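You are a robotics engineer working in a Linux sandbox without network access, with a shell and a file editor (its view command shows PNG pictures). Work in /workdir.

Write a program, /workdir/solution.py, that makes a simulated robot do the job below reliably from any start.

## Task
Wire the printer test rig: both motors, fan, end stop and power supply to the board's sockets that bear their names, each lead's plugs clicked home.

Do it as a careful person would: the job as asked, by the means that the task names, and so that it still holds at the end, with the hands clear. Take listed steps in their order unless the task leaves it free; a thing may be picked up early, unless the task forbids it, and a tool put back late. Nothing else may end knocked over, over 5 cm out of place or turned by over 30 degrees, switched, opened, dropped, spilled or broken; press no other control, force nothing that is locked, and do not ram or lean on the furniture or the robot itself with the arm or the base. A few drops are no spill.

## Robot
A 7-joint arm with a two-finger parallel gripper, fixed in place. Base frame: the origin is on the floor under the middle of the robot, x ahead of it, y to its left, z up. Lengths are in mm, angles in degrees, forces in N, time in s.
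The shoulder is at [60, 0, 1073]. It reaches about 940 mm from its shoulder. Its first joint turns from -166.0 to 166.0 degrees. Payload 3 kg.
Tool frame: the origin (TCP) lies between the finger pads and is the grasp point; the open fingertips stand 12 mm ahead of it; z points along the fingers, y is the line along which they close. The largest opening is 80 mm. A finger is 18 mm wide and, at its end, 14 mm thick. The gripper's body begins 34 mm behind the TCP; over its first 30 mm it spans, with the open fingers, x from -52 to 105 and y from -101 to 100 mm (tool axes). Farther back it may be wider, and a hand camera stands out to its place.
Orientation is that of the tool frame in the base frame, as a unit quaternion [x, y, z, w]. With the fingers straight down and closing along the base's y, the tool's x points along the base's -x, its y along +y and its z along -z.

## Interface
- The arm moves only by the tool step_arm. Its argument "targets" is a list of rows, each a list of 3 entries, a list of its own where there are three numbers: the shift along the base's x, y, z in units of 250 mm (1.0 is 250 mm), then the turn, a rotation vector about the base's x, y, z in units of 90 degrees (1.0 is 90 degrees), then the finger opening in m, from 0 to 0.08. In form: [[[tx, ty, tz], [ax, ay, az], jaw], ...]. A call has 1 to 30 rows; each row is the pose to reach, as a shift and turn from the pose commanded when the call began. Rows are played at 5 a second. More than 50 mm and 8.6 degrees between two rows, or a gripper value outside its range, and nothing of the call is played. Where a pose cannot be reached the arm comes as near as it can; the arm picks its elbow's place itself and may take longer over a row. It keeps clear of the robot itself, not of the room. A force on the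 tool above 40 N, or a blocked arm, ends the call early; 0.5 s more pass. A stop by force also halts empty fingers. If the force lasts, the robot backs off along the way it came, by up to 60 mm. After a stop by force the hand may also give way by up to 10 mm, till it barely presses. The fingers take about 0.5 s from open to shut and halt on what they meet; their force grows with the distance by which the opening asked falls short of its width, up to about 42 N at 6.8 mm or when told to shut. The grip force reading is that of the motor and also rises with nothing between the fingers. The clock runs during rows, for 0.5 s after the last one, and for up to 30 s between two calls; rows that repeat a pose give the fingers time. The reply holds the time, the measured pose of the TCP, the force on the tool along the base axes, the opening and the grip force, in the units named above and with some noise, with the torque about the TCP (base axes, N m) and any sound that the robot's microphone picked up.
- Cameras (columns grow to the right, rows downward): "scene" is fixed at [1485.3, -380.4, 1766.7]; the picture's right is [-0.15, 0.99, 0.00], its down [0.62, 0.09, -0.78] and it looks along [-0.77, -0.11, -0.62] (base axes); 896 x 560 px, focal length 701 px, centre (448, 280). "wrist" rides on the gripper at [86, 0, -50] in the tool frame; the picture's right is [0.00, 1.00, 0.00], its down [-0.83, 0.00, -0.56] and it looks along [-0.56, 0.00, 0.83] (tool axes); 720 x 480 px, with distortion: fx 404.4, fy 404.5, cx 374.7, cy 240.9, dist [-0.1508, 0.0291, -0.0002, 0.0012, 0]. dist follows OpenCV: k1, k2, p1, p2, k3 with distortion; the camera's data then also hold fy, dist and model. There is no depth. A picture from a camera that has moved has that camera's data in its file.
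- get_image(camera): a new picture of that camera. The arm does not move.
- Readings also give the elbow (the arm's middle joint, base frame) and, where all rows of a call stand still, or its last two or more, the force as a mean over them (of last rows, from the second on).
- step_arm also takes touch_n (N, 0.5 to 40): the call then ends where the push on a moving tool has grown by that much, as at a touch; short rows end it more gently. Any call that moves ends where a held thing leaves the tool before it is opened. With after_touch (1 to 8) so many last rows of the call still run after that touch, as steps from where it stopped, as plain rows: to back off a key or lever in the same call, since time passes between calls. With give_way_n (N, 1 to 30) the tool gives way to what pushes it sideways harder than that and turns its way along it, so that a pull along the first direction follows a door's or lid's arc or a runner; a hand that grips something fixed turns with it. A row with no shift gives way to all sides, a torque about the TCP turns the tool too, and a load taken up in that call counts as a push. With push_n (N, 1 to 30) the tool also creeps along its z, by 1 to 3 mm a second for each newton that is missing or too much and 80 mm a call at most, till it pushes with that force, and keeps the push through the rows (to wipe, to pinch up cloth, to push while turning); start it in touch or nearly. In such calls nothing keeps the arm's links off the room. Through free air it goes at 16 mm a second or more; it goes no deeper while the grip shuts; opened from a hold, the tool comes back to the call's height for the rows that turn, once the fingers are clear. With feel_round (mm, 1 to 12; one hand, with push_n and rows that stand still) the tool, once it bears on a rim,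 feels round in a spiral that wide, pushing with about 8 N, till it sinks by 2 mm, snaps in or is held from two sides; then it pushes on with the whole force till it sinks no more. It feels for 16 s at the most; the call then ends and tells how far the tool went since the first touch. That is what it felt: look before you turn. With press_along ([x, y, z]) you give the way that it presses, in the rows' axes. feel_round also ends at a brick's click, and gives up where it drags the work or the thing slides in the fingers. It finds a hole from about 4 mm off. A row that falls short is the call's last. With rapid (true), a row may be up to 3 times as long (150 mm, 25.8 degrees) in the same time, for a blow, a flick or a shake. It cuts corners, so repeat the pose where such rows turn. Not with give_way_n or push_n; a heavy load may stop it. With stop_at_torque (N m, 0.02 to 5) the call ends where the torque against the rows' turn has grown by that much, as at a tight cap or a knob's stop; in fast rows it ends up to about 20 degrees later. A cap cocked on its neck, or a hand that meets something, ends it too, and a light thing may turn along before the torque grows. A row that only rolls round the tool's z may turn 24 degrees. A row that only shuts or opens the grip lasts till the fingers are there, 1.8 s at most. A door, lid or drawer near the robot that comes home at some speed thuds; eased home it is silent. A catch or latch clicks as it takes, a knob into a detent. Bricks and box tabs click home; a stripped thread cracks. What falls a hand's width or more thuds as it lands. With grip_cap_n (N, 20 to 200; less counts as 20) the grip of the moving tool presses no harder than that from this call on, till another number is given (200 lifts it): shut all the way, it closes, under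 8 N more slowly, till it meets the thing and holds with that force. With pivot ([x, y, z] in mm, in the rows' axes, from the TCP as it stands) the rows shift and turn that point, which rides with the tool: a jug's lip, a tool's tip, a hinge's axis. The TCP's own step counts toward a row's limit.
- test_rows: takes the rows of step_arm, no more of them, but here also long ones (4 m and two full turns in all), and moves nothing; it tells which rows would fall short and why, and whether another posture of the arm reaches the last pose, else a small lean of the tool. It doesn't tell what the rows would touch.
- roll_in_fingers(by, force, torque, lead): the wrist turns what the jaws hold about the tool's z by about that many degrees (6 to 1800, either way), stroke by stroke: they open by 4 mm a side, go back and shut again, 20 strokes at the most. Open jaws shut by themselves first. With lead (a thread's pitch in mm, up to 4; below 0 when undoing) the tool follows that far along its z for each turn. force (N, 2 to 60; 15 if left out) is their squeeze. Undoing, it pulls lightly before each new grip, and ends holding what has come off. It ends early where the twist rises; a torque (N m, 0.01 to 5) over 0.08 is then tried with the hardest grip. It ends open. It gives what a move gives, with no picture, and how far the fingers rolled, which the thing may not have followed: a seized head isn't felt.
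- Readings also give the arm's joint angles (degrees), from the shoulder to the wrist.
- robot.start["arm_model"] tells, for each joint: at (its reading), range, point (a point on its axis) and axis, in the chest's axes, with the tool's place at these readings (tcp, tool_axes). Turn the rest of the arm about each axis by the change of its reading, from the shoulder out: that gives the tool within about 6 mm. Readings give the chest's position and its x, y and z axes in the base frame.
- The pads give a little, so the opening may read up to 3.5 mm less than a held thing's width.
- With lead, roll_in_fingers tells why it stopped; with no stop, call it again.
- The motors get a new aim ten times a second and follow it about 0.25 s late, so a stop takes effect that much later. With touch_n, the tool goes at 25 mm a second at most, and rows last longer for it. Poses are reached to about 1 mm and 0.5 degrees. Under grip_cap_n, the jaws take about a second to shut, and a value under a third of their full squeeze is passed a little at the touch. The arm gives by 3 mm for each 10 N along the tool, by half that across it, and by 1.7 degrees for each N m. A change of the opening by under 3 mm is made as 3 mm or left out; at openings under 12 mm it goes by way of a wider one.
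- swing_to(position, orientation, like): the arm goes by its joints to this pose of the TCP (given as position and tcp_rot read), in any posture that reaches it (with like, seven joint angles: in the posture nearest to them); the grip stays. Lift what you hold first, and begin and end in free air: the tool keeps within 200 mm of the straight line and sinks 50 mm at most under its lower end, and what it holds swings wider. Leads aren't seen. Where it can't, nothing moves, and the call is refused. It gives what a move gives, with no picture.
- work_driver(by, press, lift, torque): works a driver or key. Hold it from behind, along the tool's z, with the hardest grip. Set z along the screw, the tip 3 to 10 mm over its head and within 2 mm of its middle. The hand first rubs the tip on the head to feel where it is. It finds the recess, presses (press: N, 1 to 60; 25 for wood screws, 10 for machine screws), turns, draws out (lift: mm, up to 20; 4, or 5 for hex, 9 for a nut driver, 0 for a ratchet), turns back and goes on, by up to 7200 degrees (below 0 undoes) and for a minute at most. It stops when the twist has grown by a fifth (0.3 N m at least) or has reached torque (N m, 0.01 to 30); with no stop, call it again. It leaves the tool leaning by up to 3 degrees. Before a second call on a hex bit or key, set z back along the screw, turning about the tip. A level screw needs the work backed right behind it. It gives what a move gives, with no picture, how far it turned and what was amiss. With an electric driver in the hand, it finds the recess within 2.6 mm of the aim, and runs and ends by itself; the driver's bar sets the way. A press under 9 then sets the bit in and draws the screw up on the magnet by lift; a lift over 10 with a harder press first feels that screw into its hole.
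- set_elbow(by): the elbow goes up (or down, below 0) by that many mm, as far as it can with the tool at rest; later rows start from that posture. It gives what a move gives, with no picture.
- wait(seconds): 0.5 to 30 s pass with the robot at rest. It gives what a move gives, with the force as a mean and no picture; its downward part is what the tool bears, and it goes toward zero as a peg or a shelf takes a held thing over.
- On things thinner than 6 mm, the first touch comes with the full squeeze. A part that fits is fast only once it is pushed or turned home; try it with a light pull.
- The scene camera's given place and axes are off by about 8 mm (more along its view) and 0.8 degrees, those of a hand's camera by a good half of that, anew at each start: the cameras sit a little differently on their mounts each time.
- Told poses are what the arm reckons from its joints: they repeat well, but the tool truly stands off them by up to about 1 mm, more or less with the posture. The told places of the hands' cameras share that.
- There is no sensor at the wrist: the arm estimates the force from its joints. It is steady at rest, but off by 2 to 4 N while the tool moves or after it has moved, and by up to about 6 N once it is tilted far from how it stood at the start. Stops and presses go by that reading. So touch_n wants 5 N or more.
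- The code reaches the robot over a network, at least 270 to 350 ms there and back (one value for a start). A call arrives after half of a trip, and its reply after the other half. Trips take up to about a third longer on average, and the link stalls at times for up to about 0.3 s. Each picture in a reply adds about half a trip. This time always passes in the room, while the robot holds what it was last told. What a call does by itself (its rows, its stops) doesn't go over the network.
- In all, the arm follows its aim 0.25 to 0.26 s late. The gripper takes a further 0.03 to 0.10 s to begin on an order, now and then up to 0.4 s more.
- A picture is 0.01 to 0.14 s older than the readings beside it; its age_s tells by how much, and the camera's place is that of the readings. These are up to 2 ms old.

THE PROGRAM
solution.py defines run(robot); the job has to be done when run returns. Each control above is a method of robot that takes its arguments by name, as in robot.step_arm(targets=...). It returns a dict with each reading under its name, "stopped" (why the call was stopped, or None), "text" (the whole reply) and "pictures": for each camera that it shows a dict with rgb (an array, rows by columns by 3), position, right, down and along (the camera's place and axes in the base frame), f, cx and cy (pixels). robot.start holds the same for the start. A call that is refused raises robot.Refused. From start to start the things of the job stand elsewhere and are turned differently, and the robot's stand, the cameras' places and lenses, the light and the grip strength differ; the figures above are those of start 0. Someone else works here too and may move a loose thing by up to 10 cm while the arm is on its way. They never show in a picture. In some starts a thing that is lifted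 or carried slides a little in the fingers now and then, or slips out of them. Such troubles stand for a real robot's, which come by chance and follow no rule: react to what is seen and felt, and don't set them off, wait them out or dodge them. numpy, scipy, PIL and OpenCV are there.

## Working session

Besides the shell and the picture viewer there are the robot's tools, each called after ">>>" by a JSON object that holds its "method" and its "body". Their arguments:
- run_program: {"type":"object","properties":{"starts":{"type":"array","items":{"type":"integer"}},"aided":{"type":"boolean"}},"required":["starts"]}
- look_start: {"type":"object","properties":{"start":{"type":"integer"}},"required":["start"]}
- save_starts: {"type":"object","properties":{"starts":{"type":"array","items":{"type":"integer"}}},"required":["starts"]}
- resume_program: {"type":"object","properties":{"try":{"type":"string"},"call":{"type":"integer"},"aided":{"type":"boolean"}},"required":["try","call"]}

Start 0 reads:
time_s: 0.0
position: [307.2, -375.4, 1154.9]
tcp_rot: [-0.001, 1.0, 0.0, 0.0]
ft_force: [0.0, 0.0, 0.0]
moment: [0.0, 0.0, 0.0]
width: 80.0
grip_force: 0.1
joint angles: [-1.7, -30.2, -45.8, 126.3, -21.8, 76.8, -38.1]
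elbow: [-50.9, -56.1, 1375.0]
chest position: [0.1, 0.0, 1073.1]
chest axes: [[1.0, 0.0, 0.0], [0.0, 1.0, 0.0], [0.0, 0.0, 1.0]]
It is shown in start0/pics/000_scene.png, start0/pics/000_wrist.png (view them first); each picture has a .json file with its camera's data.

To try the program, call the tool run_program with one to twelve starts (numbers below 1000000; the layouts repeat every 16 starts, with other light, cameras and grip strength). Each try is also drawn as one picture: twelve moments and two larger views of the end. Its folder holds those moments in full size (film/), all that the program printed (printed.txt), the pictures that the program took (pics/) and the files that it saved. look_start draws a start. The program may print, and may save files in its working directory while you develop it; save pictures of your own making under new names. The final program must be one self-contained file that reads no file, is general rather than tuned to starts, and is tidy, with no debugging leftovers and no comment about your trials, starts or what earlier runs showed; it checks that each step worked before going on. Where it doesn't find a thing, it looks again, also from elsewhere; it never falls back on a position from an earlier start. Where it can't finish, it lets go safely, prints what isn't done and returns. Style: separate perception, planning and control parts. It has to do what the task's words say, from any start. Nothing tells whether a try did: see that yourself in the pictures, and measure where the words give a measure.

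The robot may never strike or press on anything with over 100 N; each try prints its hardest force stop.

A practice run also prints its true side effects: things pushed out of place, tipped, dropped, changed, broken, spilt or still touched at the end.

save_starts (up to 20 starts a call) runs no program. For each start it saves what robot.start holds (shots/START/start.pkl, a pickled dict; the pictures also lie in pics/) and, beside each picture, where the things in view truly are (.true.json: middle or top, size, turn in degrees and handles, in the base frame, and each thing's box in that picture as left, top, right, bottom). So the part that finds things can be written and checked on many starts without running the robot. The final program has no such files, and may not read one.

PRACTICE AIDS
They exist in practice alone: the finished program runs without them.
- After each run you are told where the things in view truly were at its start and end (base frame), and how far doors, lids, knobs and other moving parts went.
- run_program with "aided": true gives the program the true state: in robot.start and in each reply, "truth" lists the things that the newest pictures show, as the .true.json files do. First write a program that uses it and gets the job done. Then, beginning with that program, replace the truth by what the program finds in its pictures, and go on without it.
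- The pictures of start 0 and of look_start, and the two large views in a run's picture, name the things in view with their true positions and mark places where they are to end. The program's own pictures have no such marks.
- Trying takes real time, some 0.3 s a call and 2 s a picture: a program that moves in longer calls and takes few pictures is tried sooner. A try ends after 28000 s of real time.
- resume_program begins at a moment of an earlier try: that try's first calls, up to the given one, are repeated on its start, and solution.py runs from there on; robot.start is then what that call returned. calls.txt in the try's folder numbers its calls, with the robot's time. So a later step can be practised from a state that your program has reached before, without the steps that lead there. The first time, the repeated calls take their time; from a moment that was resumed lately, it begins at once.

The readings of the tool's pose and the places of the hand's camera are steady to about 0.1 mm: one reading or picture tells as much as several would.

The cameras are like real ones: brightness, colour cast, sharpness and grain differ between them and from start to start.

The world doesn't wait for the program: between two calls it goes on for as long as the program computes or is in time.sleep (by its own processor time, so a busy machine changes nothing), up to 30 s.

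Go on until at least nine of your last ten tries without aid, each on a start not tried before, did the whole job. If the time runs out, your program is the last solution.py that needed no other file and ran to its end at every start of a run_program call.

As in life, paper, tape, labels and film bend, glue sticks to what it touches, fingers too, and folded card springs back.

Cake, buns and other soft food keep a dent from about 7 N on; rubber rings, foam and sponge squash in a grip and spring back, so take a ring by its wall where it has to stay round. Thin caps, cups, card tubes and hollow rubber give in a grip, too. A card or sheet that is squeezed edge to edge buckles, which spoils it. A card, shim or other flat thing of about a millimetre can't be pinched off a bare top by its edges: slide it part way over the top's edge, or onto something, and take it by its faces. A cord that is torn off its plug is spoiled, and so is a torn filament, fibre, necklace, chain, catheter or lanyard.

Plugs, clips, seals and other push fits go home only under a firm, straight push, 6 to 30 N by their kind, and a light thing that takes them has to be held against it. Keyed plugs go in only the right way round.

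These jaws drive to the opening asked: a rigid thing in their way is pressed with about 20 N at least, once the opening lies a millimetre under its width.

```bash
cd /workdir; ls -laR . | head -50; cat start0/pics/*.json; nproc; free -g; python3 -V; pip list 2>/dev/null
```

```text
.:
total 16
drwxr-xr-x  4 agent agent 4096 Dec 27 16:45 .
drwxr-xr-x 22 root  root  4096 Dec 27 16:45 ..
drwxr-xr-x  2 agent agent 4096 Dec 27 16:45 pics
drwxr-xr-x  3 agent agent 4096 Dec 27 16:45 start0

./pics:
total 8
drwxr-xr-x 2 agent agent 4096 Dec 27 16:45 .
drwxr-xr-x 4 agent agent 4096 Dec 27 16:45 ..

./start0:
total 12
drwxr-xr-x 3 agent agent 4096 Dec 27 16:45 .
drwxr-xr-x 4 agent agent 4096 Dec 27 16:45 ..
drwxr-xr-x 2 agent agent 4096 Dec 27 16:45 pics

./start0/pics:
total 1332
drwxr-xr-x 2 agent agent   4096 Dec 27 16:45 .
drwxr-xr-x 3 agent agent   4096 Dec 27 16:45 ..
-rw-r--r-- 1 agent agent    198 Jan  1  1970 000_scene.json
-rw-r--r-- 1 agent agent 785240 Jan  1  1970 000_scene.png
-rw-r--r-- 1 agent agent    274 Jan  1  1970 000_wrist.json
-rw-r--r-- 1 agent agent 560182 Jan  1  1970 000_wrist.png
{"position": [1485.3, -380.4, 1766.7], "right": [-0.1466, 0.9892, 0.0], "down": [0.6164, 0.0913, -0.7821], "along": [-0.7737, -0.1147, -0.6231], "f": 700.8, "cx": 448.0, "cy": 280.0, "age_s": 0.042}{"position": [221.1, -374.6, 1204.9], "right": [-0.0003, 1.0, 0.0007], "down": [0.8276, -0.0002, 0.5614], "along": [0.5614, 0.0007, -0.8276], "f": 404.4, "cx": 374.7, "cy": 240.9, "fy": 404.5, "dist": [-0.1508, 0.0291, -0.0002, 0.0012, 0], "model": "radial", "age_s": 0.017}2
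               total        used        free      shared  buff/cache   available
Mem:               3           0           3           0           0           3
Swap:              0           0           0
Python 3.13.15
```

View /workdir/start0/pics/000_scene.png

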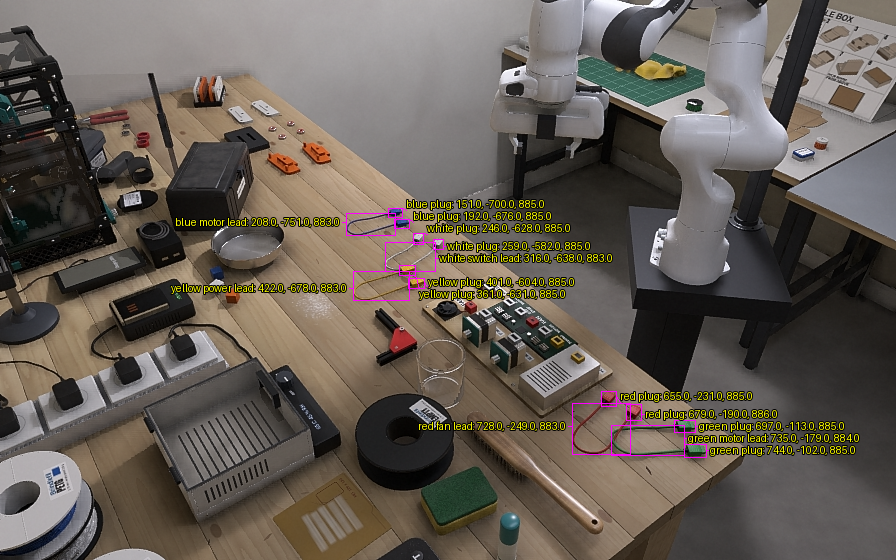

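View /workdir/start0/pics/000_wrist.png

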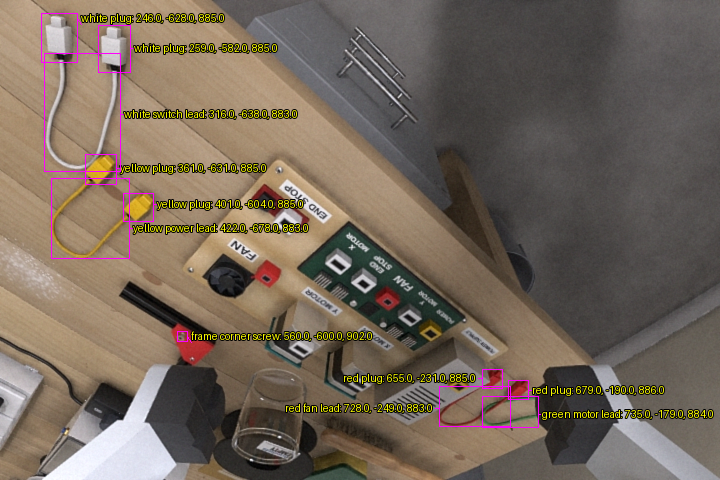

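>>> {"method": "save_starts", "body": {"starts": [0,1,2,3,4,5,6,7,8,9,10,11,12,13,14,15]}}

```text
shots/0: start.pkl, pics/000_scene.true.json, pics/000_wrist.true.json
shots/1: start.pkl, pics/000_scene.true.json, pics/000_wrist.true.json
shots/2: start.pkl, pics/000_scene.true.json, pics/000_wrist.true.json
shots/3: start.pkl, pics/000_scene.true.json, pics/000_wrist.true.json
shots/4: start.pkl, pics/000_scene.true.json, pics/000_wrist.true.json
shots/5: start.pkl, pics/000_scene.true.json, pics/000_wrist.true.json
shots/6: start.pkl, pics/000_scene.true.json, pics/000_wrist.true.json
shots/7: start.pkl, pics/000_scene.true.json, pics/000_wrist.true.json
shots/8: start.pkl, pics/000_scene.true.json, pics/000_wrist.true.json
shots/9: start.pkl, pics/000_scene.true.json, pics/000_wrist.true.json
shots/10: start.pkl, pics/000_scene.true.json, pics/000_wrist.true.json
shots/11: start.pkl, pics/000_scene.true.json, pics/000_wrist.true.json
shots/12: start.pkl, pics/000_scene.true.json, pics/000_wrist.true.json
shots/13: start.pkl, pics/000_scene.true.json, pics/000_wrist.true.json
shots/14: start.pkl, pics/000_scene.true.json, pics/000_wrist.true.json
shots/15: start.pkl, pics/000_scene.true.json, pics/000_wrist.true.json
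```

```bash
cd /workdir; ls -R . | head -80; python3 -c "
import numpy, scipy, cv2, PIL
print(numpy.__version__, scipy.__version__, cv2.__version__, PIL.__version__)"; python3 -c "import torch"; python3 -c "import sklearn"; python3 -c "import matplotlib"; python3 -c "import numba"; which gcc g++ cc clang; fc-list | head
```

```text
.:
pics
shots
start0

./pics:

./shots:
0
1
10
11
12
13
14
15
2
3
4
5
6
7
8
9

./shots/0:
pics
start.pkl

./shots/0/pics:
000_scene.json
000_scene.png
000_scene.true.json
000_wrist.json
000_wrist.png
000_wrist.true.json

./shots/1:
pics
start.pkl

./shots/1/pics:
000_scene.json
000_scene.png
000_scene.true.json
000_wrist.json
000_wrist.png
000_wrist.true.json

./shots/10:
pics
start.pkl

./shots/10/pics:
000_scene.json
000_scene.png
000_scene.true.json
000_wrist.json
000_wrist.png
000_wrist.true.json

./shots/11:
pics
start.pkl

./shots/11/pics:
000_scene.json
000_scene.png
000_scene.true.json
000_wrist.json
000_wrist.png
000_wrist.true.json

./shots/12:
pics
start.pkl

./shots/12/pics:
000_scene.json
000_scene.png
2.3.5 1.16.1 4.12.0 12.3.0Traceback (most recent call last):
  File "<string>", line 1, in <module>
    import torch
ModuleNotFoundError: No module named 'torch'
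Traceback (most recent call last):
  File "<string>", line 1, in <module>
    import sklearn
ModuleNotFoundError: No module named 'sklearn'
Traceback (most recent call last):
  File "<string>", line 1, in <module>
    import matplotlib
ModuleNotFoundError: No module named 'matplotlib'
Traceback (most recent call last):
  File "<string>", line 1, in <module>
    import numba
ModuleNotFoundError: No module named 'numba'
which: no gcc in (/usr/local/sbin:/usr/local/bin:/usr/sbin:/usr/bin:/sbin:/bin)
which: no g++ in (/usr/local/sbin:/usr/local/bin:/usr/sbin:/usr/bin:/sbin:/bin)
which: no cc in (/usr/local/sbin:/usr/local/bin:/usr/sbin:/usr/bin:/sbin:/bin)
which: no clang in (/usr/local/sbin:/usr/local/bin:/usr/sbin:/usr/bin:/sbin:/bin)
bash: fc-list: command not found
```

```bash
cd /workdir; python3 -c "
import pickle, json
d=pickle.load(open('shots/0/start.pkl','rb'))
for k,v in d.items():
    if k=='pictures':
        for c,p in v.items():
            print(c,{kk:(vv if kk!='rgb' else vv.shape) for kk,vv in p.items()})
    else: print(k,repr(v))
print(open('shots/0/pics/000_scene.true.json').read())
print(open('shots/0/pics/000_wrist.true.json').read())
"
```

```text
stopped None
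text 'time_s: 0.0\nposition: [307.2, -375.4, 1154.9]\ntcp_rot: [-0.001, 1.0, 0.0, 0.0]\nft_force: [0.0, 0.0, 0.0]\nmoment: [0.0, 0.0, 0.0]\nwidth: 80.0\ngrip_force: 0.1\njoint angles: [-1.7, -30.2, -45.8, 126.3, -21.8, 76.8, -38.1]\nelbow: [-50.9, -56.1, 1375.0]\nchest position: [0.1, 0.0, 1073.1]\nchest axes: [[1.0, 0.0, 0.0], [0.0, 1.0, 0.0], [0.0, 0.0, 1.0]]'
time_s 0.0
position [307.2, -375.4, 1154.9]
tcp_rot [-0.001, 1.0, 0.0, 0.0]
ft_force [0.0, 0.0, 0.0]
moment [0.0, 0.0, 0.0]
width 80.0
grip_force 0.1
joint angles [-1.7, -30.2, -45.8, 126.3, -21.8, 76.8, -38.1]
elbow [-50.9, -56.1, 1375.0]
chest position [0.1, 0.0, 1073.1]
chest axes [[1.0, 0.0, 0.0], [0.0, 1.0, 0.0], [0.0, 0.0, 1.0]]
scene {'position': array([1485.3, -380.4, 1766.7]), 'right': array([-0.1466,  0.9892,  0.    ]), 'down': array([ 0.6164,  0.0913, -0.7821]), 'along': array([-0.7737, -0.1147, -0.6231]), 'f': 700.8, 'cx': 448.0, 'cy': 280.0, 'age_s': 0.042, 'rgb': (560, 896, 3)}
wrist {'position': array([ 221.1, -374.6, 1204.9]), 'right': array([-3.e-04,  1.e+00,  7.e-04]), 'down': array([ 8.276e-01, -2.000e-04,  5.614e-01]), 'along': array([ 5.614e-01,  7.000e-04, -8.276e-01]), 'f': 404.4, 'cx': 374.7, 'cy': 240.9, 'fy': 404.5, 'dist': array([-0.1508,  0.0291, -0.0002,  0.0012,  0.    ]), 'model': 'radial', 'age_s': 0.017, 'rgb': (480, 720, 3)}
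arm_model {'at': [-1.71, -30.25, -45.77, 126.32, -21.75, 76.82, -38.15], 'range': [[-164.0, 164.0], [-99.0, 99.0], [-164.0, 164.0], [6.0, 174.0], [-164.0, 164.0], [-33.0, 179.0], [-209.0, 119.0]], 'point': [[60.0, 0.0, 0.0], [60.0, 0.0, 0.0], [-99.1, 4.8, 273.0], [-51.2, -55.8, 302.0], [238.0, -321.3, 288.8], [238.0, -321.3, 288.8], [307.2, -375.5, 181.8]], 'axis': [[0.0, 0.0, 1.0], [0.0299, 0.9996, 0.0], [-0.5035, 0.015, 0.8639], [0.6396, 0.6787, 0.361], [0.7663, -0.6005, -0.2285], [0.6169, 0.7871, 0.0001], [-0.0003, 0.0004, -1.0]], 'slides': [False, False, False, False, False, False, False], 'tcp': [307.2, -375.5, 81.8], 'tool_axes': [[-1.0, -0.0011, 0.0003], [-0.0011, 1.0, 0.0004], [-0.0003, 0.0004, -1.0]]}
{"time_s": 0.0, "things": [{"name": "green motor lead", "centre": [735.0, -179.0, 884.0], "corners": [[762.0, -215.0, 887.0], [747.0, -117.0, 885.0], [700.0, -127.0, 885.0], [727.0, -225.0, 884.0]], "top_z": 887.0, "box": [611, 425, 684, 455]}, {"name": "green plug", "centre": [744.0, -102.0, 885.0], "size": [16.0, 11.0, 33.0], "yaw": -169.0, "tilt": 90, "foot_top_z": [880.0, 891.0], "box": [684, 444, 706, 457]}, {"name": "green plug", "centre": [697.0, -113.0, 885.0], "size": [16.0, 11.0, 33.0], "yaw": -169.0, "tilt": 90, "foot_top_z": [880.0, 891.0], "box": [674, 420, 695, 432]}, {"name": "red fan lead", "centre": [728.0, -249.0, 883.0], "corners": [[752.0, -287.0, 882.0], [769.0, -251.0, 882.0], [691.0, -198.0, 887.0], [667.0, -239.0, 885.0]], "top_z": 887.0, "box": [572, 403, 630, 454]}, {"name": "red plug", "centre": [679.0, -190.0, 886.0], "size": [16.0, 11.0, 33.0], "yaw": -121.0, "tilt": 87, "foot_top_z": [879.0, 892.0], "box": [626, 404, 641, 420]}, {"name": "red plug", "centre": [655.0, -231.0, 885.0], "size": [16.0, 11.0, 33.0], "yaw": -124.0, "tilt": 90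, "foot_top_z": [880.0, 891.0], "box": [601, 391, 616, 406]}, {"name": "yellow power lead", "centre": [422.0, -678.0, 883.0], "corners": [[463.0, -701.0, 882.0], [409.0, -616.0, 886.0], [369.0, -643.0, 886.0], [436.0, -722.0, 882.0]], "top_z": 886.0, "box": [353, 271, 409, 300]}, {"name": "yellow plug", "centre": [401.0, -604.0, 885.0], "size": [16.0, 11.0, 33.0], "yaw": -146.0, "tilt": 90, "foot_top_z": [880.0, 891.0], "box": [408, 278, 424, 288]}, {"name": "yellow plug", "centre": [361.0, -631.0, 885.0], "size": [16.0, 11.0, 33.0], "yaw": -146.0, "tilt": 90, "foot_top_z": [880.0, 891.0], "box": [399, 265, 415, 275]}, {"name": "white switch lead", "centre": [316.0, -638.0, 883.0], "corners": [[344.0, -679.0, 882.0], [359.0, -651.0, 882.0], [273.0, -586.0, 885.0], [260.0, -632.0, 885.0]], "top_z": 885.0, "box": [385, 242, 435, 271]}, {"name": "white plug", "centre": [259.0, -582.0, 885.0], "size": [16.0, 11.0, 33.0], "yaw": -106.0, "tilt": 90, "foot_top_z": [880.0, 891.0], "box": [433, 239, 443, 249]}, {"name": "white plug", "centre": [246.0, -628.0, 885.0], "size": [16.0, 11.0, 33.0], "yaw": -106.0, "tilt": 90, "foot_top_z": [880.0, 891.0], "box": [413, 233, 423, 244]}, {"name": "blue motor lead", "centre": [208.0, -751.0, 883.0], "corners": [[247.0, -771.0, 882.0], [199.0, -688.0, 886.0], [158.0, -712.0, 886.0], [208.0, -793.0, 882.0]], "top_z": 886.0, "box": [346, 213, 395, 235]}, {"name": "blue plug", "centre": [192.0, -676.0, 885.0], "size": [16.0, 11.0, 33.0], "yaw": -150.0, "tilt": 90, "foot_top_z": [880.0, 891.0], "box": [394, 219, 409, 228]}, {"name": "blue plug", "centre": [151.0, -700.0, 885.0], "size": [16.0, 11.0, 33.0], "yaw": -150.0, "tilt": 90, "foot_top_z": [880.0, 891.0], "box": [388, 208, 402, 217]}, {"name": "frame corner screw", "centre": [560.0, -600.0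, 902.0], "moves": "turns", "axis": [0.0, 0.0, -1.0], "pivot": [560.0, -600.0, 900.0], "now": 0.0, "shut_open": [0.0, 1440.0]}]}
{"time_s": 0.0, "things": [{"name": "green motor lead", "centre": [735.0, -179.0, 884.0], "corners": [[762.0, -215.0, 887.0], [747.0, -117.0, 885.0], [700.0, -127.0, 885.0], [727.0, -225.0, 884.0]], "top_z": 887.0, "box": [482, 396, 538, 427]}, {"name": "green plug", "centre": [744.0, -102.0, 885.0], "size": [16.0, 11.0, 33.0], "yaw": -169.0, "tilt": 90, "foot_top_z": [880.0, 891.0]}, {"name": "green plug", "centre": [697.0, -113.0, 885.0], "size": [16.0, 11.0, 33.0], "yaw": -169.0, "tilt": 90, "foot_top_z": [880.0, 891.0]}, {"name": "red fan lead", "centre": [728.0, -249.0, 883.0], "corners": [[752.0, -287.0, 882.0], [769.0, -251.0, 882.0], [691.0, -198.0, 887.0], [667.0, -239.0, 885.0]], "top_z": 887.0, "box": [439, 386, 510, 426]}, {"name": "red plug", "centre": [679.0, -190.0, 886.0], "size": [16.0, 11.0, 33.0], "yaw": -121.0, "tilt": 87, "foot_top_z": [879.0, 892.0], "box": [508, 380, 528, 399]}, {"name": "red plug", "centre": [655.0, -231.0, 885.0], "size": [16.0, 11.0, 33.0], "yaw": -124.0, "tilt": 90, "foot_top_z": [880.0, 891.0], "box": [482, 369, 502, 388]}, {"name": "yellow power lead", "centre": [422.0, -678.0, 883.0], "corners": [[463.0, -701.0, 882.0], [409.0, -616.0, 886.0], [369.0, -643.0, 886.0], [436.0, -722.0, 882.0]], "top_z": 886.0, "box": [51, 178, 129, 258]}, {"name": "yellow plug", "centre": [401.0, -604.0, 885.0], "size": [16.0, 11.0, 33.0], "yaw": -146.0, "tilt": 90, "foot_top_z": [880.0, 891.0], "box": [123, 193, 153, 221]}, {"name": "yellow plug", "centre": [361.0, -631.0, 885.0], "size": [16.0, 11.0, 33.0], "yaw": -146.0, "tilt": 90, "foot_top_z": [880.0, 891.0], "box": [85, 154, 116, 184]}, {"name": "white switch lead",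 "centre": [316.0, -638.0, 883.0], "corners": [[344.0, -679.0, 882.0], [359.0, -651.0, 882.0], [273.0, -586.0, 885.0], [260.0, -632.0, 885.0]], "top_z": 885.0, "box": [44, 53, 120, 171]}, {"name": "white plug", "centre": [259.0, -582.0, 885.0], "size": [16.0, 11.0, 33.0], "yaw": -106.0, "tilt": 90, "foot_top_z": [880.0, 891.0], "box": [98, 25, 130, 72]}, {"name": "white plug", "centre": [246.0, -628.0, 885.0], "size": [16.0, 11.0, 33.0], "yaw": -106.0, "tilt": 90, "foot_top_z": [880.0, 891.0], "box": [41, 13, 77, 62]}, {"name": "blue motor lead", "centre": [208.0, -751.0, 883.0], "corners": [[247.0, -771.0, 882.0], [199.0, -688.0, 886.0], [158.0, -712.0, 886.0], [208.0, -793.0, 882.0]], "top_z": 886.0}, {"name": "blue plug", "centre": [192.0, -676.0, 885.0], "size": [16.0, 11.0, 33.0], "yaw": -150.0, "tilt": 90, "foot_top_z": [880.0, 891.0]}, {"name": "blue plug", "centre": [151.0, -700.0, 885.0], "size": [16.0, 11.0, 33.0], "yaw": -150.0, "tilt": 90, "foot_top_z": [880.0, 891.0]}, {"name": "frame corner screw", "centre": [560.0, -600.0, 902.0], "moves": "turns", "axis": [0.0, 0.0, -1.0], "pivot": [560.0, -600.0, 900.0], "now": 0.0, "shut_open": [0.0, 1440.0], "box": [177, 331, 187, 341]}]}
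```

```bash
cd /workdir; mkdir -p v; python3 -c "
import cv2, numpy as np
for g in range(4):
    ims=[cv2.imread(f'shots/{i}/pics/000_scene.png') for i in range(4*g,4*g+4)]
    cv2.imwrite(f'v/scene{g}.png',np.vstack([np.hstack(ims[:2]),np.hstack(ims[2:])]))
    ims=[cv2.imread(f'shots/{i}/pics/000_wrist.png') for i in range(4*g,4*g+4)]
    cv2.imwrite(f'v/wrist{g}.png',np.vstack([np.hstack(ims[:2]),np.hstack(ims[2:])]))
"
```

```text
(no output)
```

View /workdir/v/scene0.png

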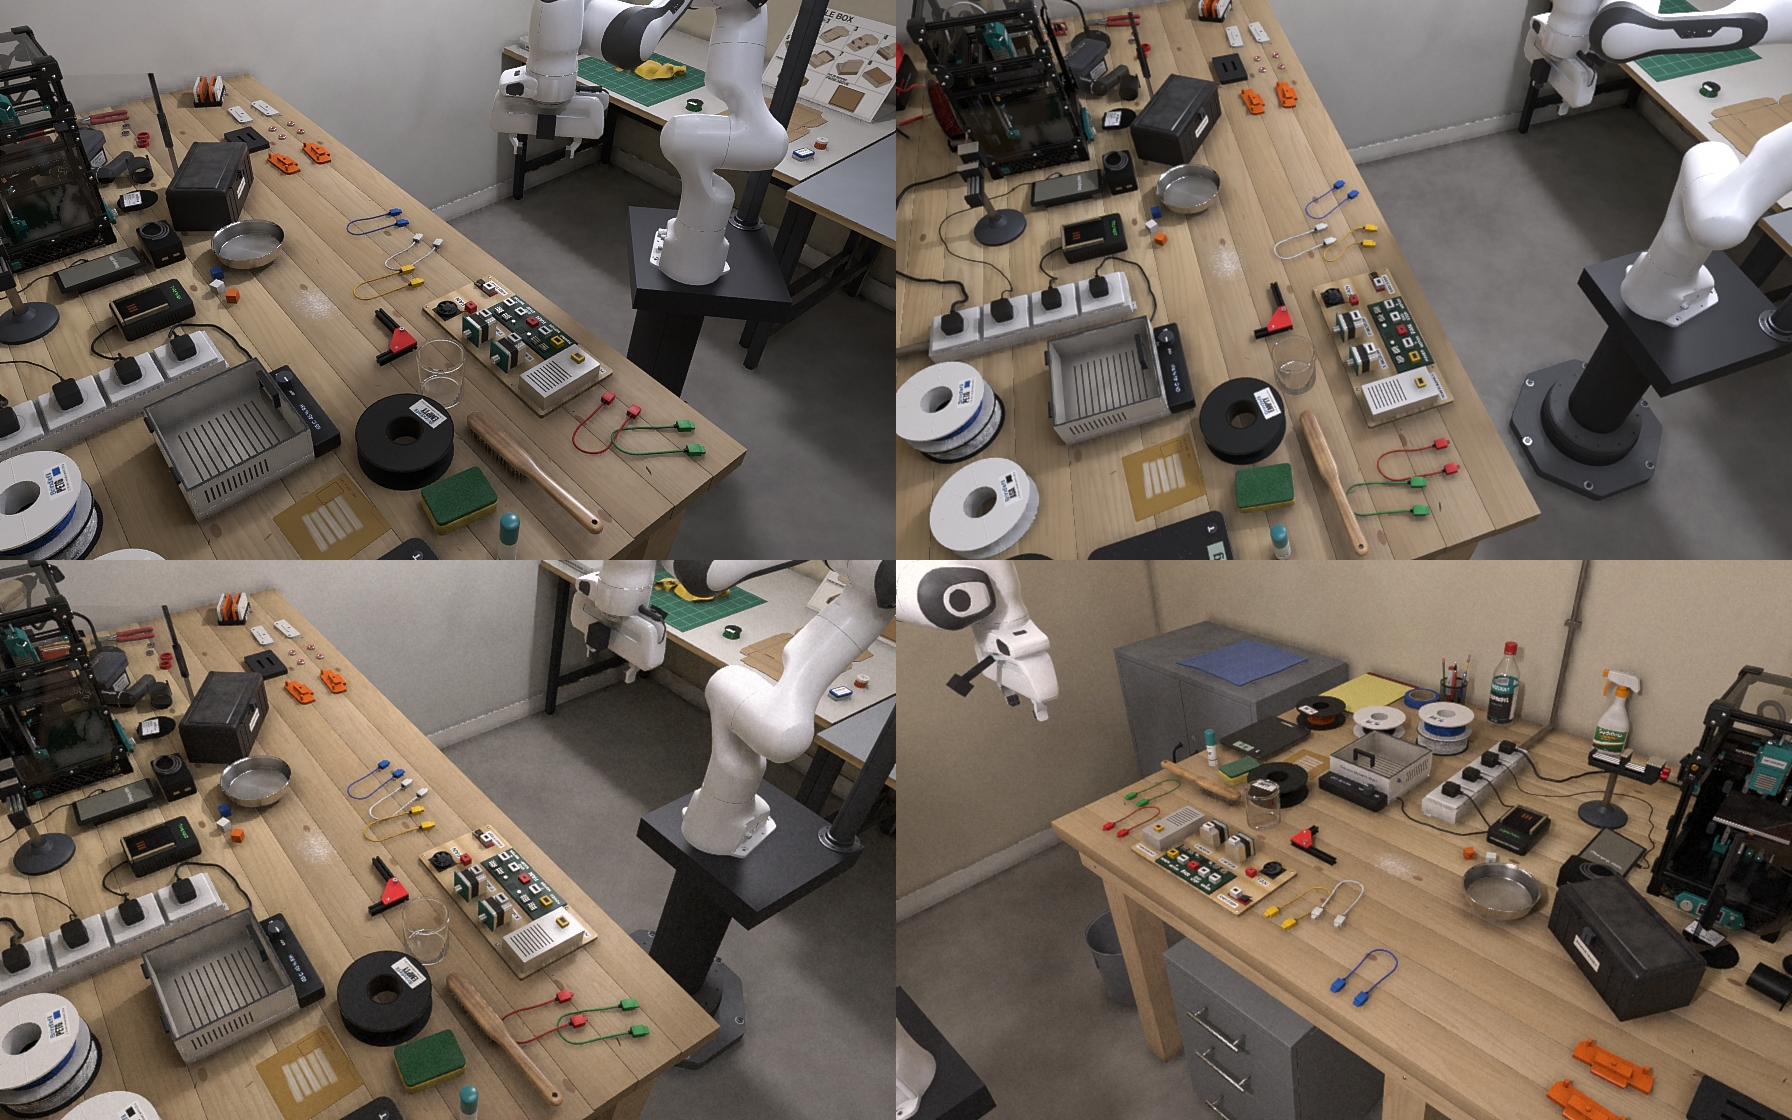

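View /workdir/v/wrist0.png

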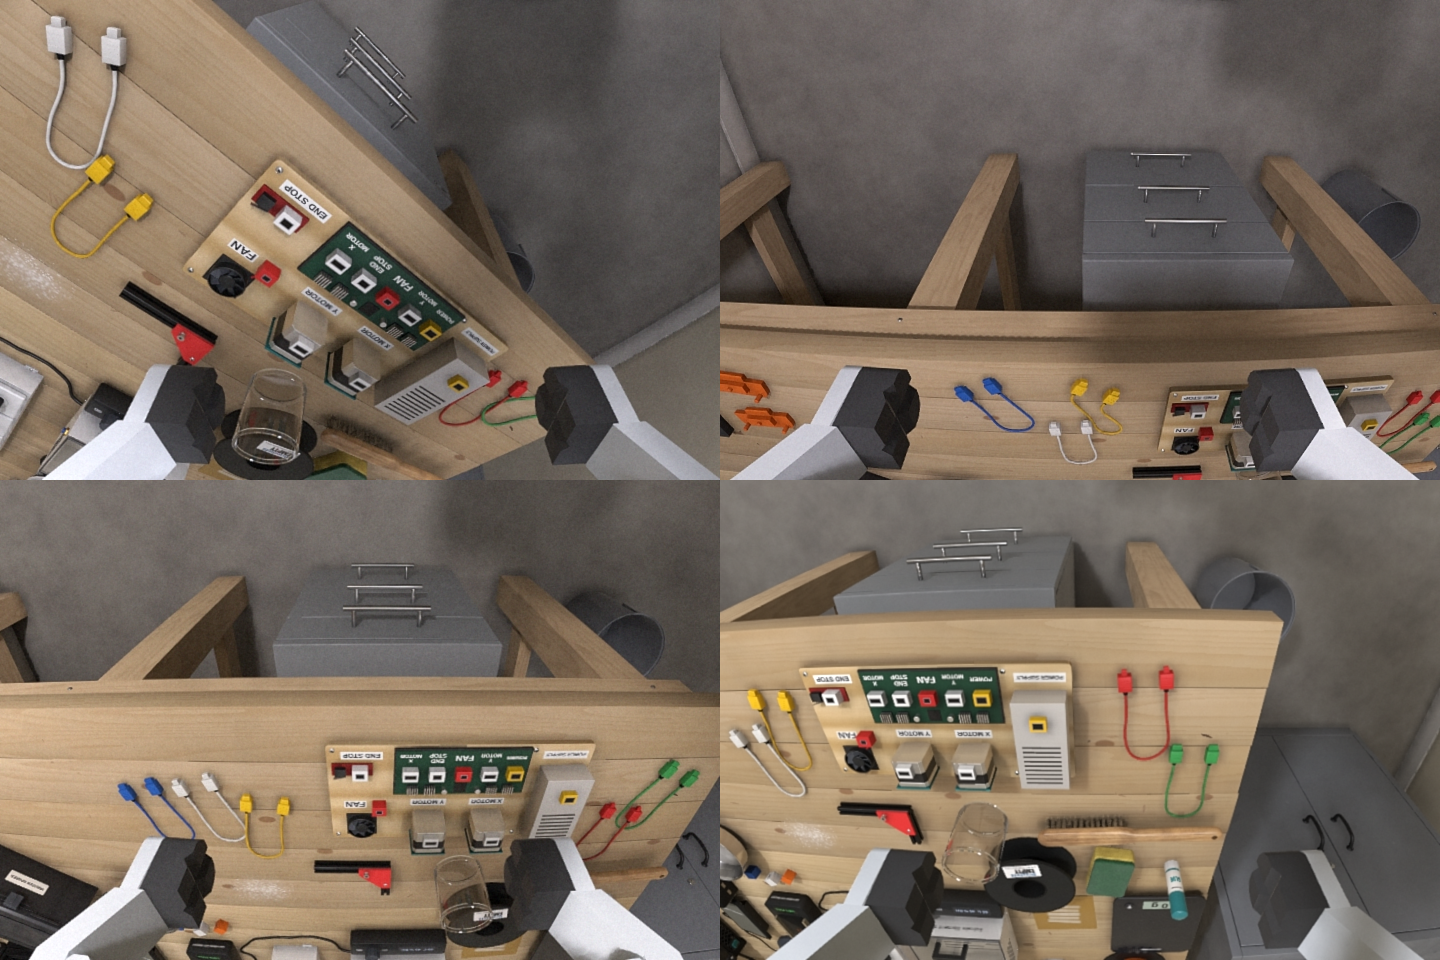

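```bash
cd /workdir; python3 -c "
import cv2, numpy as np, json, pickle
out=[]
for i in range(16):
    t=json.load(open(f'shots/{i}/pics/000_scene.true.json'))
    d=pickle.load(open(f'shots/{i}/start.pkl','rb'))
    p=d['pictures']['scene']
    print(i,d['position'],d['tcp_rot'],d['joint angles'],d['chest position'],'cam',p['position'],p['f'],p['rgb'].shape,'w',d['pictures']['wrist']['f'],d['pictures']['wrist']['cx'],d['pictures']['wrist']['cy'],d['pictures']['wrist']['dist'][:2])
    s=''
    for th in t['things']:
        if 'plug' in th['name']: s+=f\" {th['name'][0]}{[int(x) for x in th['centre']]}/{th['yaw']:.0f}/{th['tilt']}\"
        elif 'lead' not in th['name']: s+=f\" {th['name']}{th['centre']}\"
    print('   ',s)
"

```

```text
0 [307.2, -375.4, 1154.9] [-0.001, 1.0, 0.0, 0.0] [-1.7, -30.2, -45.8, 126.3, -21.8, 76.8, -38.1] [0.1, 0.0, 1073.1] cam [1485.3 -380.4 1766.7] 700.8 (560, 896, 3) w 404.4 374.7 240.9 [-0.1508  0.0291]
     g[744, -102, 885]/-169/90 g[697, -113, 885]/-169/90 r[679, -190, 886]/-121/87 r[655, -231, 885]/-124/90 y[401, -604, 885]/-146/90 y[361, -631, 885]/-146/90 w[259, -582, 885]/-106/90 w[246, -628, 885]/-106/90 b[192, -676, 885]/-150/90 b[151, -700, 885]/-150/90 frame corner screw[560.0, -600.0, 902.0]
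1 [289.2, -283.2, 1168.7] [0.0, 1.0, 0.0, -0.001] [-32.5, -36.8, -14.5, 137.7, -8.8, 78.4, -42.4] [0.1, 0.0, 1072.9] cam [1066.7  659.7 1980.5] 651.0 (560, 896, 3) w 404.4 374.7 240.9 [-0.1508  0.0291]
     g[817, 331, 885]/-108/90 g[803, 286, 885]/-108/90 r[737, 283, 885]/-93/90 r[734, 235, 885]/-93/90 y[690, -255, 885]/-116/90 y[669, -298, 885]/-116/90 w[769, -289, 885]/-84/90 w[775, -337, 885]/-84/90 b[669, -415, 885]/-65/90 b[689, -459, 885]/-65/90
2 [364.5, -120.0, 1218.9] [0.0, 1.0, 0.0, -0.001] [-13.3, -41.8, -5.6, 134.6, -3.8, 87.2, -17.3] [0.1, -0.1, 1072.8] cam [1191.5  669.4 1849.1] 694.5 (560, 896, 3) w 404.4 374.7 240.9 [-0.1508  0.0291]
     g[645, 339, 885]/-113/90 g[626, 295, 885]/-113/90 r[714, 276, 886]/-103/88 r[704, 228, 885]/-102/90 y[686, -241, 885]/-104/90 y[680, -293, 886]/-101/88 w[641, -335, 885]/-76/90 w[653, -381, 885]/-76/90 b[652, -421, 885]/-75/90 b[665, -467, 885]/-75/90
3 [510.7, 93.8, 1249.1] [0.0, 1.0, -0.001, 0.0] [8.7, -17.5, 2.6, 111.3, 0.7, 86.2, 11.1] [-0.0, -0.1, 1073.0] cam [   29.9 -1015.1  1723.7] 647.2 (560, 896, 3) w 404.4 374.7 240.9 [-0.1508  0.0291]
     g[758, 245, 885]/-91/90 g[757, 197, 885]/-91/90 r[646, 174, 885]/-85/90 r[650, 126, 885]/-85/90 y[675, -318, 885]/-97/90 y[673, -366, 885]/-96/90 w[728, -386, 886]/-78/88 w[738, -434, 885]/-76/90 b[616, -533, 885]/-89/90 b[617, -581, 885]/-89/90
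4 [489.9, -40.3, 1211.8] [-0.001, 1.0, 0.0, 0.0] [-2.2, -23.1, -2.6, 121.9, -1.0, 81.2, -4.5] [-0.2, 0.1, 1072.9] cam [ 859.5  640.4 1929.2] 633.9 (560, 896, 3) w 404.4 374.7 240.9 [-0.1508  0.0291]
     g[559, 349, 885]/-117/90 g[538, 307, 885]/-117/90 r[547, 255, 885]/-103/90 r[536, 208, 885]/-103/90 y[481, -259, 885]/-85/90 y[485, -306, 885]/-85/90 w[553, -319, 885]/-64/90 w[573, -362, 885]/-64/90 b[570, -415, 885]/-110/90 b[553, -460, 885]/-110/90 glass wash jar[740.0, 20.0, 925.0]
5 [409.2, 23.4, 1218.8] [0.001, 1.0, -0.001, 0.001] [0.9, -37.7, 2.1, 132.1, 1.2, 85.5, 2.5] [-0.1, 0.0, 1072.9] cam [1090.7  439.8 2018.9] 674.2 (560, 896, 3) w 404.4 374.7 240.9 [-0.1508  0.0291]
     g[513, 255, 885]/-92/90 g[511, 207, 885]/-92/90 r[489, 170, 885]/-95/90 r[484, 122, 885]/-95/90 y[468, -337, 885]/-58/90 y[494, -378, 885]/-58/90 w[604, -391, 885]/-120/90 w[580, -432, 885]/-120/90 b[621, -525, 885]/-64/90 b[642, -560, 885]/-68/90
6 [490.5, 154.7, 1201.1] [0.0, 1.0, 0.0, 0.0] [18.1, -18.7, 1.4, 119.4, 0.4, 79.3, 19.3] [-0.0, 0.1, 1072.9] cam [ 745.1  338.3 2117.8] 515.7 (560, 896, 3) w 404.4 374.7 240.9 [-0.1508  0.0291]
     g[568, 272, 885]/-90/90 g[568, 224, 885]/-90/90 r[727, 163, 885]/-86/90 r[731, 115, 885]/-86/90 y[733, -326, 885]/-115/90 y[712, -370, 885]/-115/90 w[604, -427, 885]/-83/90 w[609, -475, 885]/-83/90 b[676, -488, 885]/-68/90 b[694, -533, 885]/-69/90
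7 [489.2, 235.1, 1146.8] [0.0, 1.0, 0.0, 0.0] [27.7, -12.7, 0.9, 121.5, 0.2, 71.2, 28.6] [0.2, 0.0, 1073.2] cam [ 457.8  838.9 1256.3] 749.5 (560, 896, 3) w 404.4 374.7 240.9 [-0.1508  0.0291]
     g[723, 311, 885]/-116/90 g[702, 268, 885]/-116/90 r[583, 251, 885]/-95/90 r[580, 203, 885]/-95/90 y[673, -292, 885]/-78/90 y[683, -339, 885]/-78/90 w[597, -405, 885]/-108/90 w[584, -450, 885]/-105/90 b[612, -509, 885]/-74/90 b[619, -547, 885]/-78/90 wire brush[840.0, 190.0, 900.0]
8 [308.9, -374.3, 1160.0] [0.0, 1.0, 0.0, 0.0] [-1.6, -30.3, -45.4, 125.7, -21.6, 77.5, -38.0] [-0.2, 0.0, 1072.9] cam [ 302.8  583.5 1763.6] 543.1 (560, 896, 3) w 404.4 374.7 240.9 [-0.1508  0.0291]
     g[664, 238, 885]/-54/90 g[692, 199, 885]/-54/90 r[587, 169, 885]/-102/90 r[577, 123, 885]/-102/90 y[562, -318, 885]/-87/90 y[565, -366, 885]/-87/90 w[515, -415, 885]/-77/90 w[526, -462, 885]/-77/90 b[571, -515, 885]/-99/90 b[563, -563, 885]/-99/90
9 [467.7, -212.5, 1152.0] [-0.001, 1.0, -0.001, 0.002] [-7.3, -19.1, -17.9, 126.0, -6.0, 72.1, -22.5] [-0.2, -0.0, 1073.0] cam [1217.   258.5 2123.6] 638.3 (560, 896, 3) w 404.4 374.7 240.9 [-0.1508  0.0291]
     g[633, 229, 885]/-80/90 g[642, 182, 885]/-80/90 r[570, 160, 885]/-115/90 r[550, 116, 885]/-115/90 y[526, -332, 885]/-74/90 y[539, -378, 885]/-74/90 w[620, -392, 885]/-82/90 w[627, -440, 885]/-82/90 b[659, -497, 885]/-102/90 b[649, -544, 885]/-102/90 frame corner screw[770.0, -228.0, 902.0]
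10 [401.5, 84.8, 1180.9] [0.0, 1.0, 0.0, 0.0] [11.6, -37.8, 1.8, 137.8, 1.1, 80.0, 12.8] [-0.0, -0.0, 1073.0] cam [ 297.1  893.7 1251.7] 769.3 (560, 896, 3) w 404.4 374.7 240.9 [-0.1508  0.0291]
     g[728, 431, 885]/-111/90 g[711, 386, 885]/-111/90 r[613, 390, 885]/-91/90 r[612, 342, 885]/-91/90 y[763, -118, 885]/-86/90 y[767, -166, 885]/-86/90 w[683, -212, 885]/-125/90 w[662, -255, 885]/-124/90 b[726, -330, 886]/-65/88 b[744, -375, 885]/-62/90
11 [466.7, 135.3, 1175.0] [0.0, 1.0, -0.001, 0.001] [16.4, -23.8, 1.7, 127.9, 0.6, 75.9, 17.8] [0.1, -0.1, 1073.2] cam [1359.7  377.5 2079.3] 662.4 (560, 896, 3) w 404.4 374.7 240.9 [-0.1508  0.0291]
     g[704, 402, 885]/-111/90 g[687, 358, 885]/-111/90 r[622, 314, 885]/-82/90 r[629, 266, 885]/-82/90 y[607, -160, 885]/-88/90 y[609, -208, 885]/-88/90 w[617, -267, 885]/-63/90 w[639, -310, 885]/-63/90 b[694, -361, 885]/-104/90 b[683, -407, 885]/-104/90
12 [301.1, 330.8, 1235.7] [0.002, 1.0, 0.001, -0.001] [47.7, -26.8, 4.8, 121.5, 2.3, 85.2, 51.9] [0.0, -0.1, 1072.9] cam [ 869.7  631.6 2068.5] 628.5 (560, 896, 3) w 404.4 374.7 240.9 [-0.1508  0.0291]
     g[517, 468, 885]/-84/90 g[522, 421, 885]/-84/90 r[616, 364, 885]/-118/90 r[594, 321, 885]/-118/90 y[540, -106, 885]/-101/90 y[531, -153, 885]/-101/90 w[672, -210, 885]/-82/90 w[679, -257, 885]/-82/90 b[674, -300, 885]/-78/90 b[684, -347, 885]/-78/90
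13 [452.2, 36.4, 1166.5] [0.0, 1.0, 0.0, 0.0] [2.2, -30.1, 2.5, 134.3, 1.3, 75.8, 4.1] [-0.2, -0.0, 1072.8] cam [ 927.1  505.6 2092.2] 578.8 (560, 896, 3) w 404.4 374.7 240.9 [-0.1508  0.0291]
     g[671, 410, 885]/-70/90 g[687, 365, 885]/-70/90 r[703, 293, 885]/-91/90 r[703, 245, 885]/-91/90 y[564, -192, 885]/-94/90 y[561, -240, 885]/-94/90 w[604, -308, 885]/-118/90 w[581, -351, 885]/-118/90 b[665, -345, 886]/-119/90 b[642, -387, 885]/-119/90
14 [452.4, -174.2, 1209.9] [0.001, 1.0, 0.0, -0.001] [-21.1, -23.5, -2.3, 122.5, -0.9, 81.1, -23.0] [0.0, -0.0, 1073.0] cam [1025.7  889.2 1743.8] 666.3 (560, 896, 3) w 404.4 374.7 240.9 [-0.1508  0.0291]
     g[710, 448, 885]/-96/90 g[705, 400, 885]/-96/90 r[743, 357, 885]/-92/90 r[742, 309, 885]/-92/90 y[680, -153, 885]/-97/90 y[674, -201, 885]/-97/90 w[814, -205, 885]/-90/90 w[810, -252, 885]/-92/90 b[697, -339, 885]/-54/90 b[725, -378, 885]/-54/90
15 [489.5, -149.1, 1166.7] [-0.002, 1.0, 0.0, 0.001] [-17.6, -19.1, -1.3, 124.9, -0.5, 74.1, -18.9] [0.2, -0.1, 1073.0] cam [1595.9  729.8 2111.9] 706.3 (560, 896, 3) w 404.4 374.7 240.9 [-0.1508  0.0291]
     g[654, 337, 885]/-75/90 g[667, 291, 885]/-75/90 r[600, 271, 885]/-122/90 r[575, 231, 885]/-122/90 y[601, -246, 885]/-82/90 y[608, -293, 885]/-82/90 w[689, -333, 885]/-106/90 w[675, -379, 885]/-106/90 b[626, -455, 885]/-110/90 b[609, -500, 885]/-110/90 frame corner screw[820.0, -128.0, 902.0]
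```

```bash
cd /workdir; python3 -c "
import cv2, numpy as np
ims=[cv2.resize(cv2.imread(f'shots/{i}/pics/000_scene.png'),(597,373),interpolation=cv2.INTER_AREA) for i in range(4,16)]
cv2.imwrite('v/a.png',np.vstack([np.hstack(ims[k:k+3]) for k in range(0,12,3)]))
ims=[cv2.resize(cv2.imread(f'shots/{i}/pics/000_wrist.png'),(600,400),interpolation=cv2.INTER_AREA) for i in range(4,16)]
cv2.imwrite('v/b.png',np.vstack([np.hstack(ims[k:k+3]) for k in range(0,12,3)]))
"
```

```text
(no output)
```

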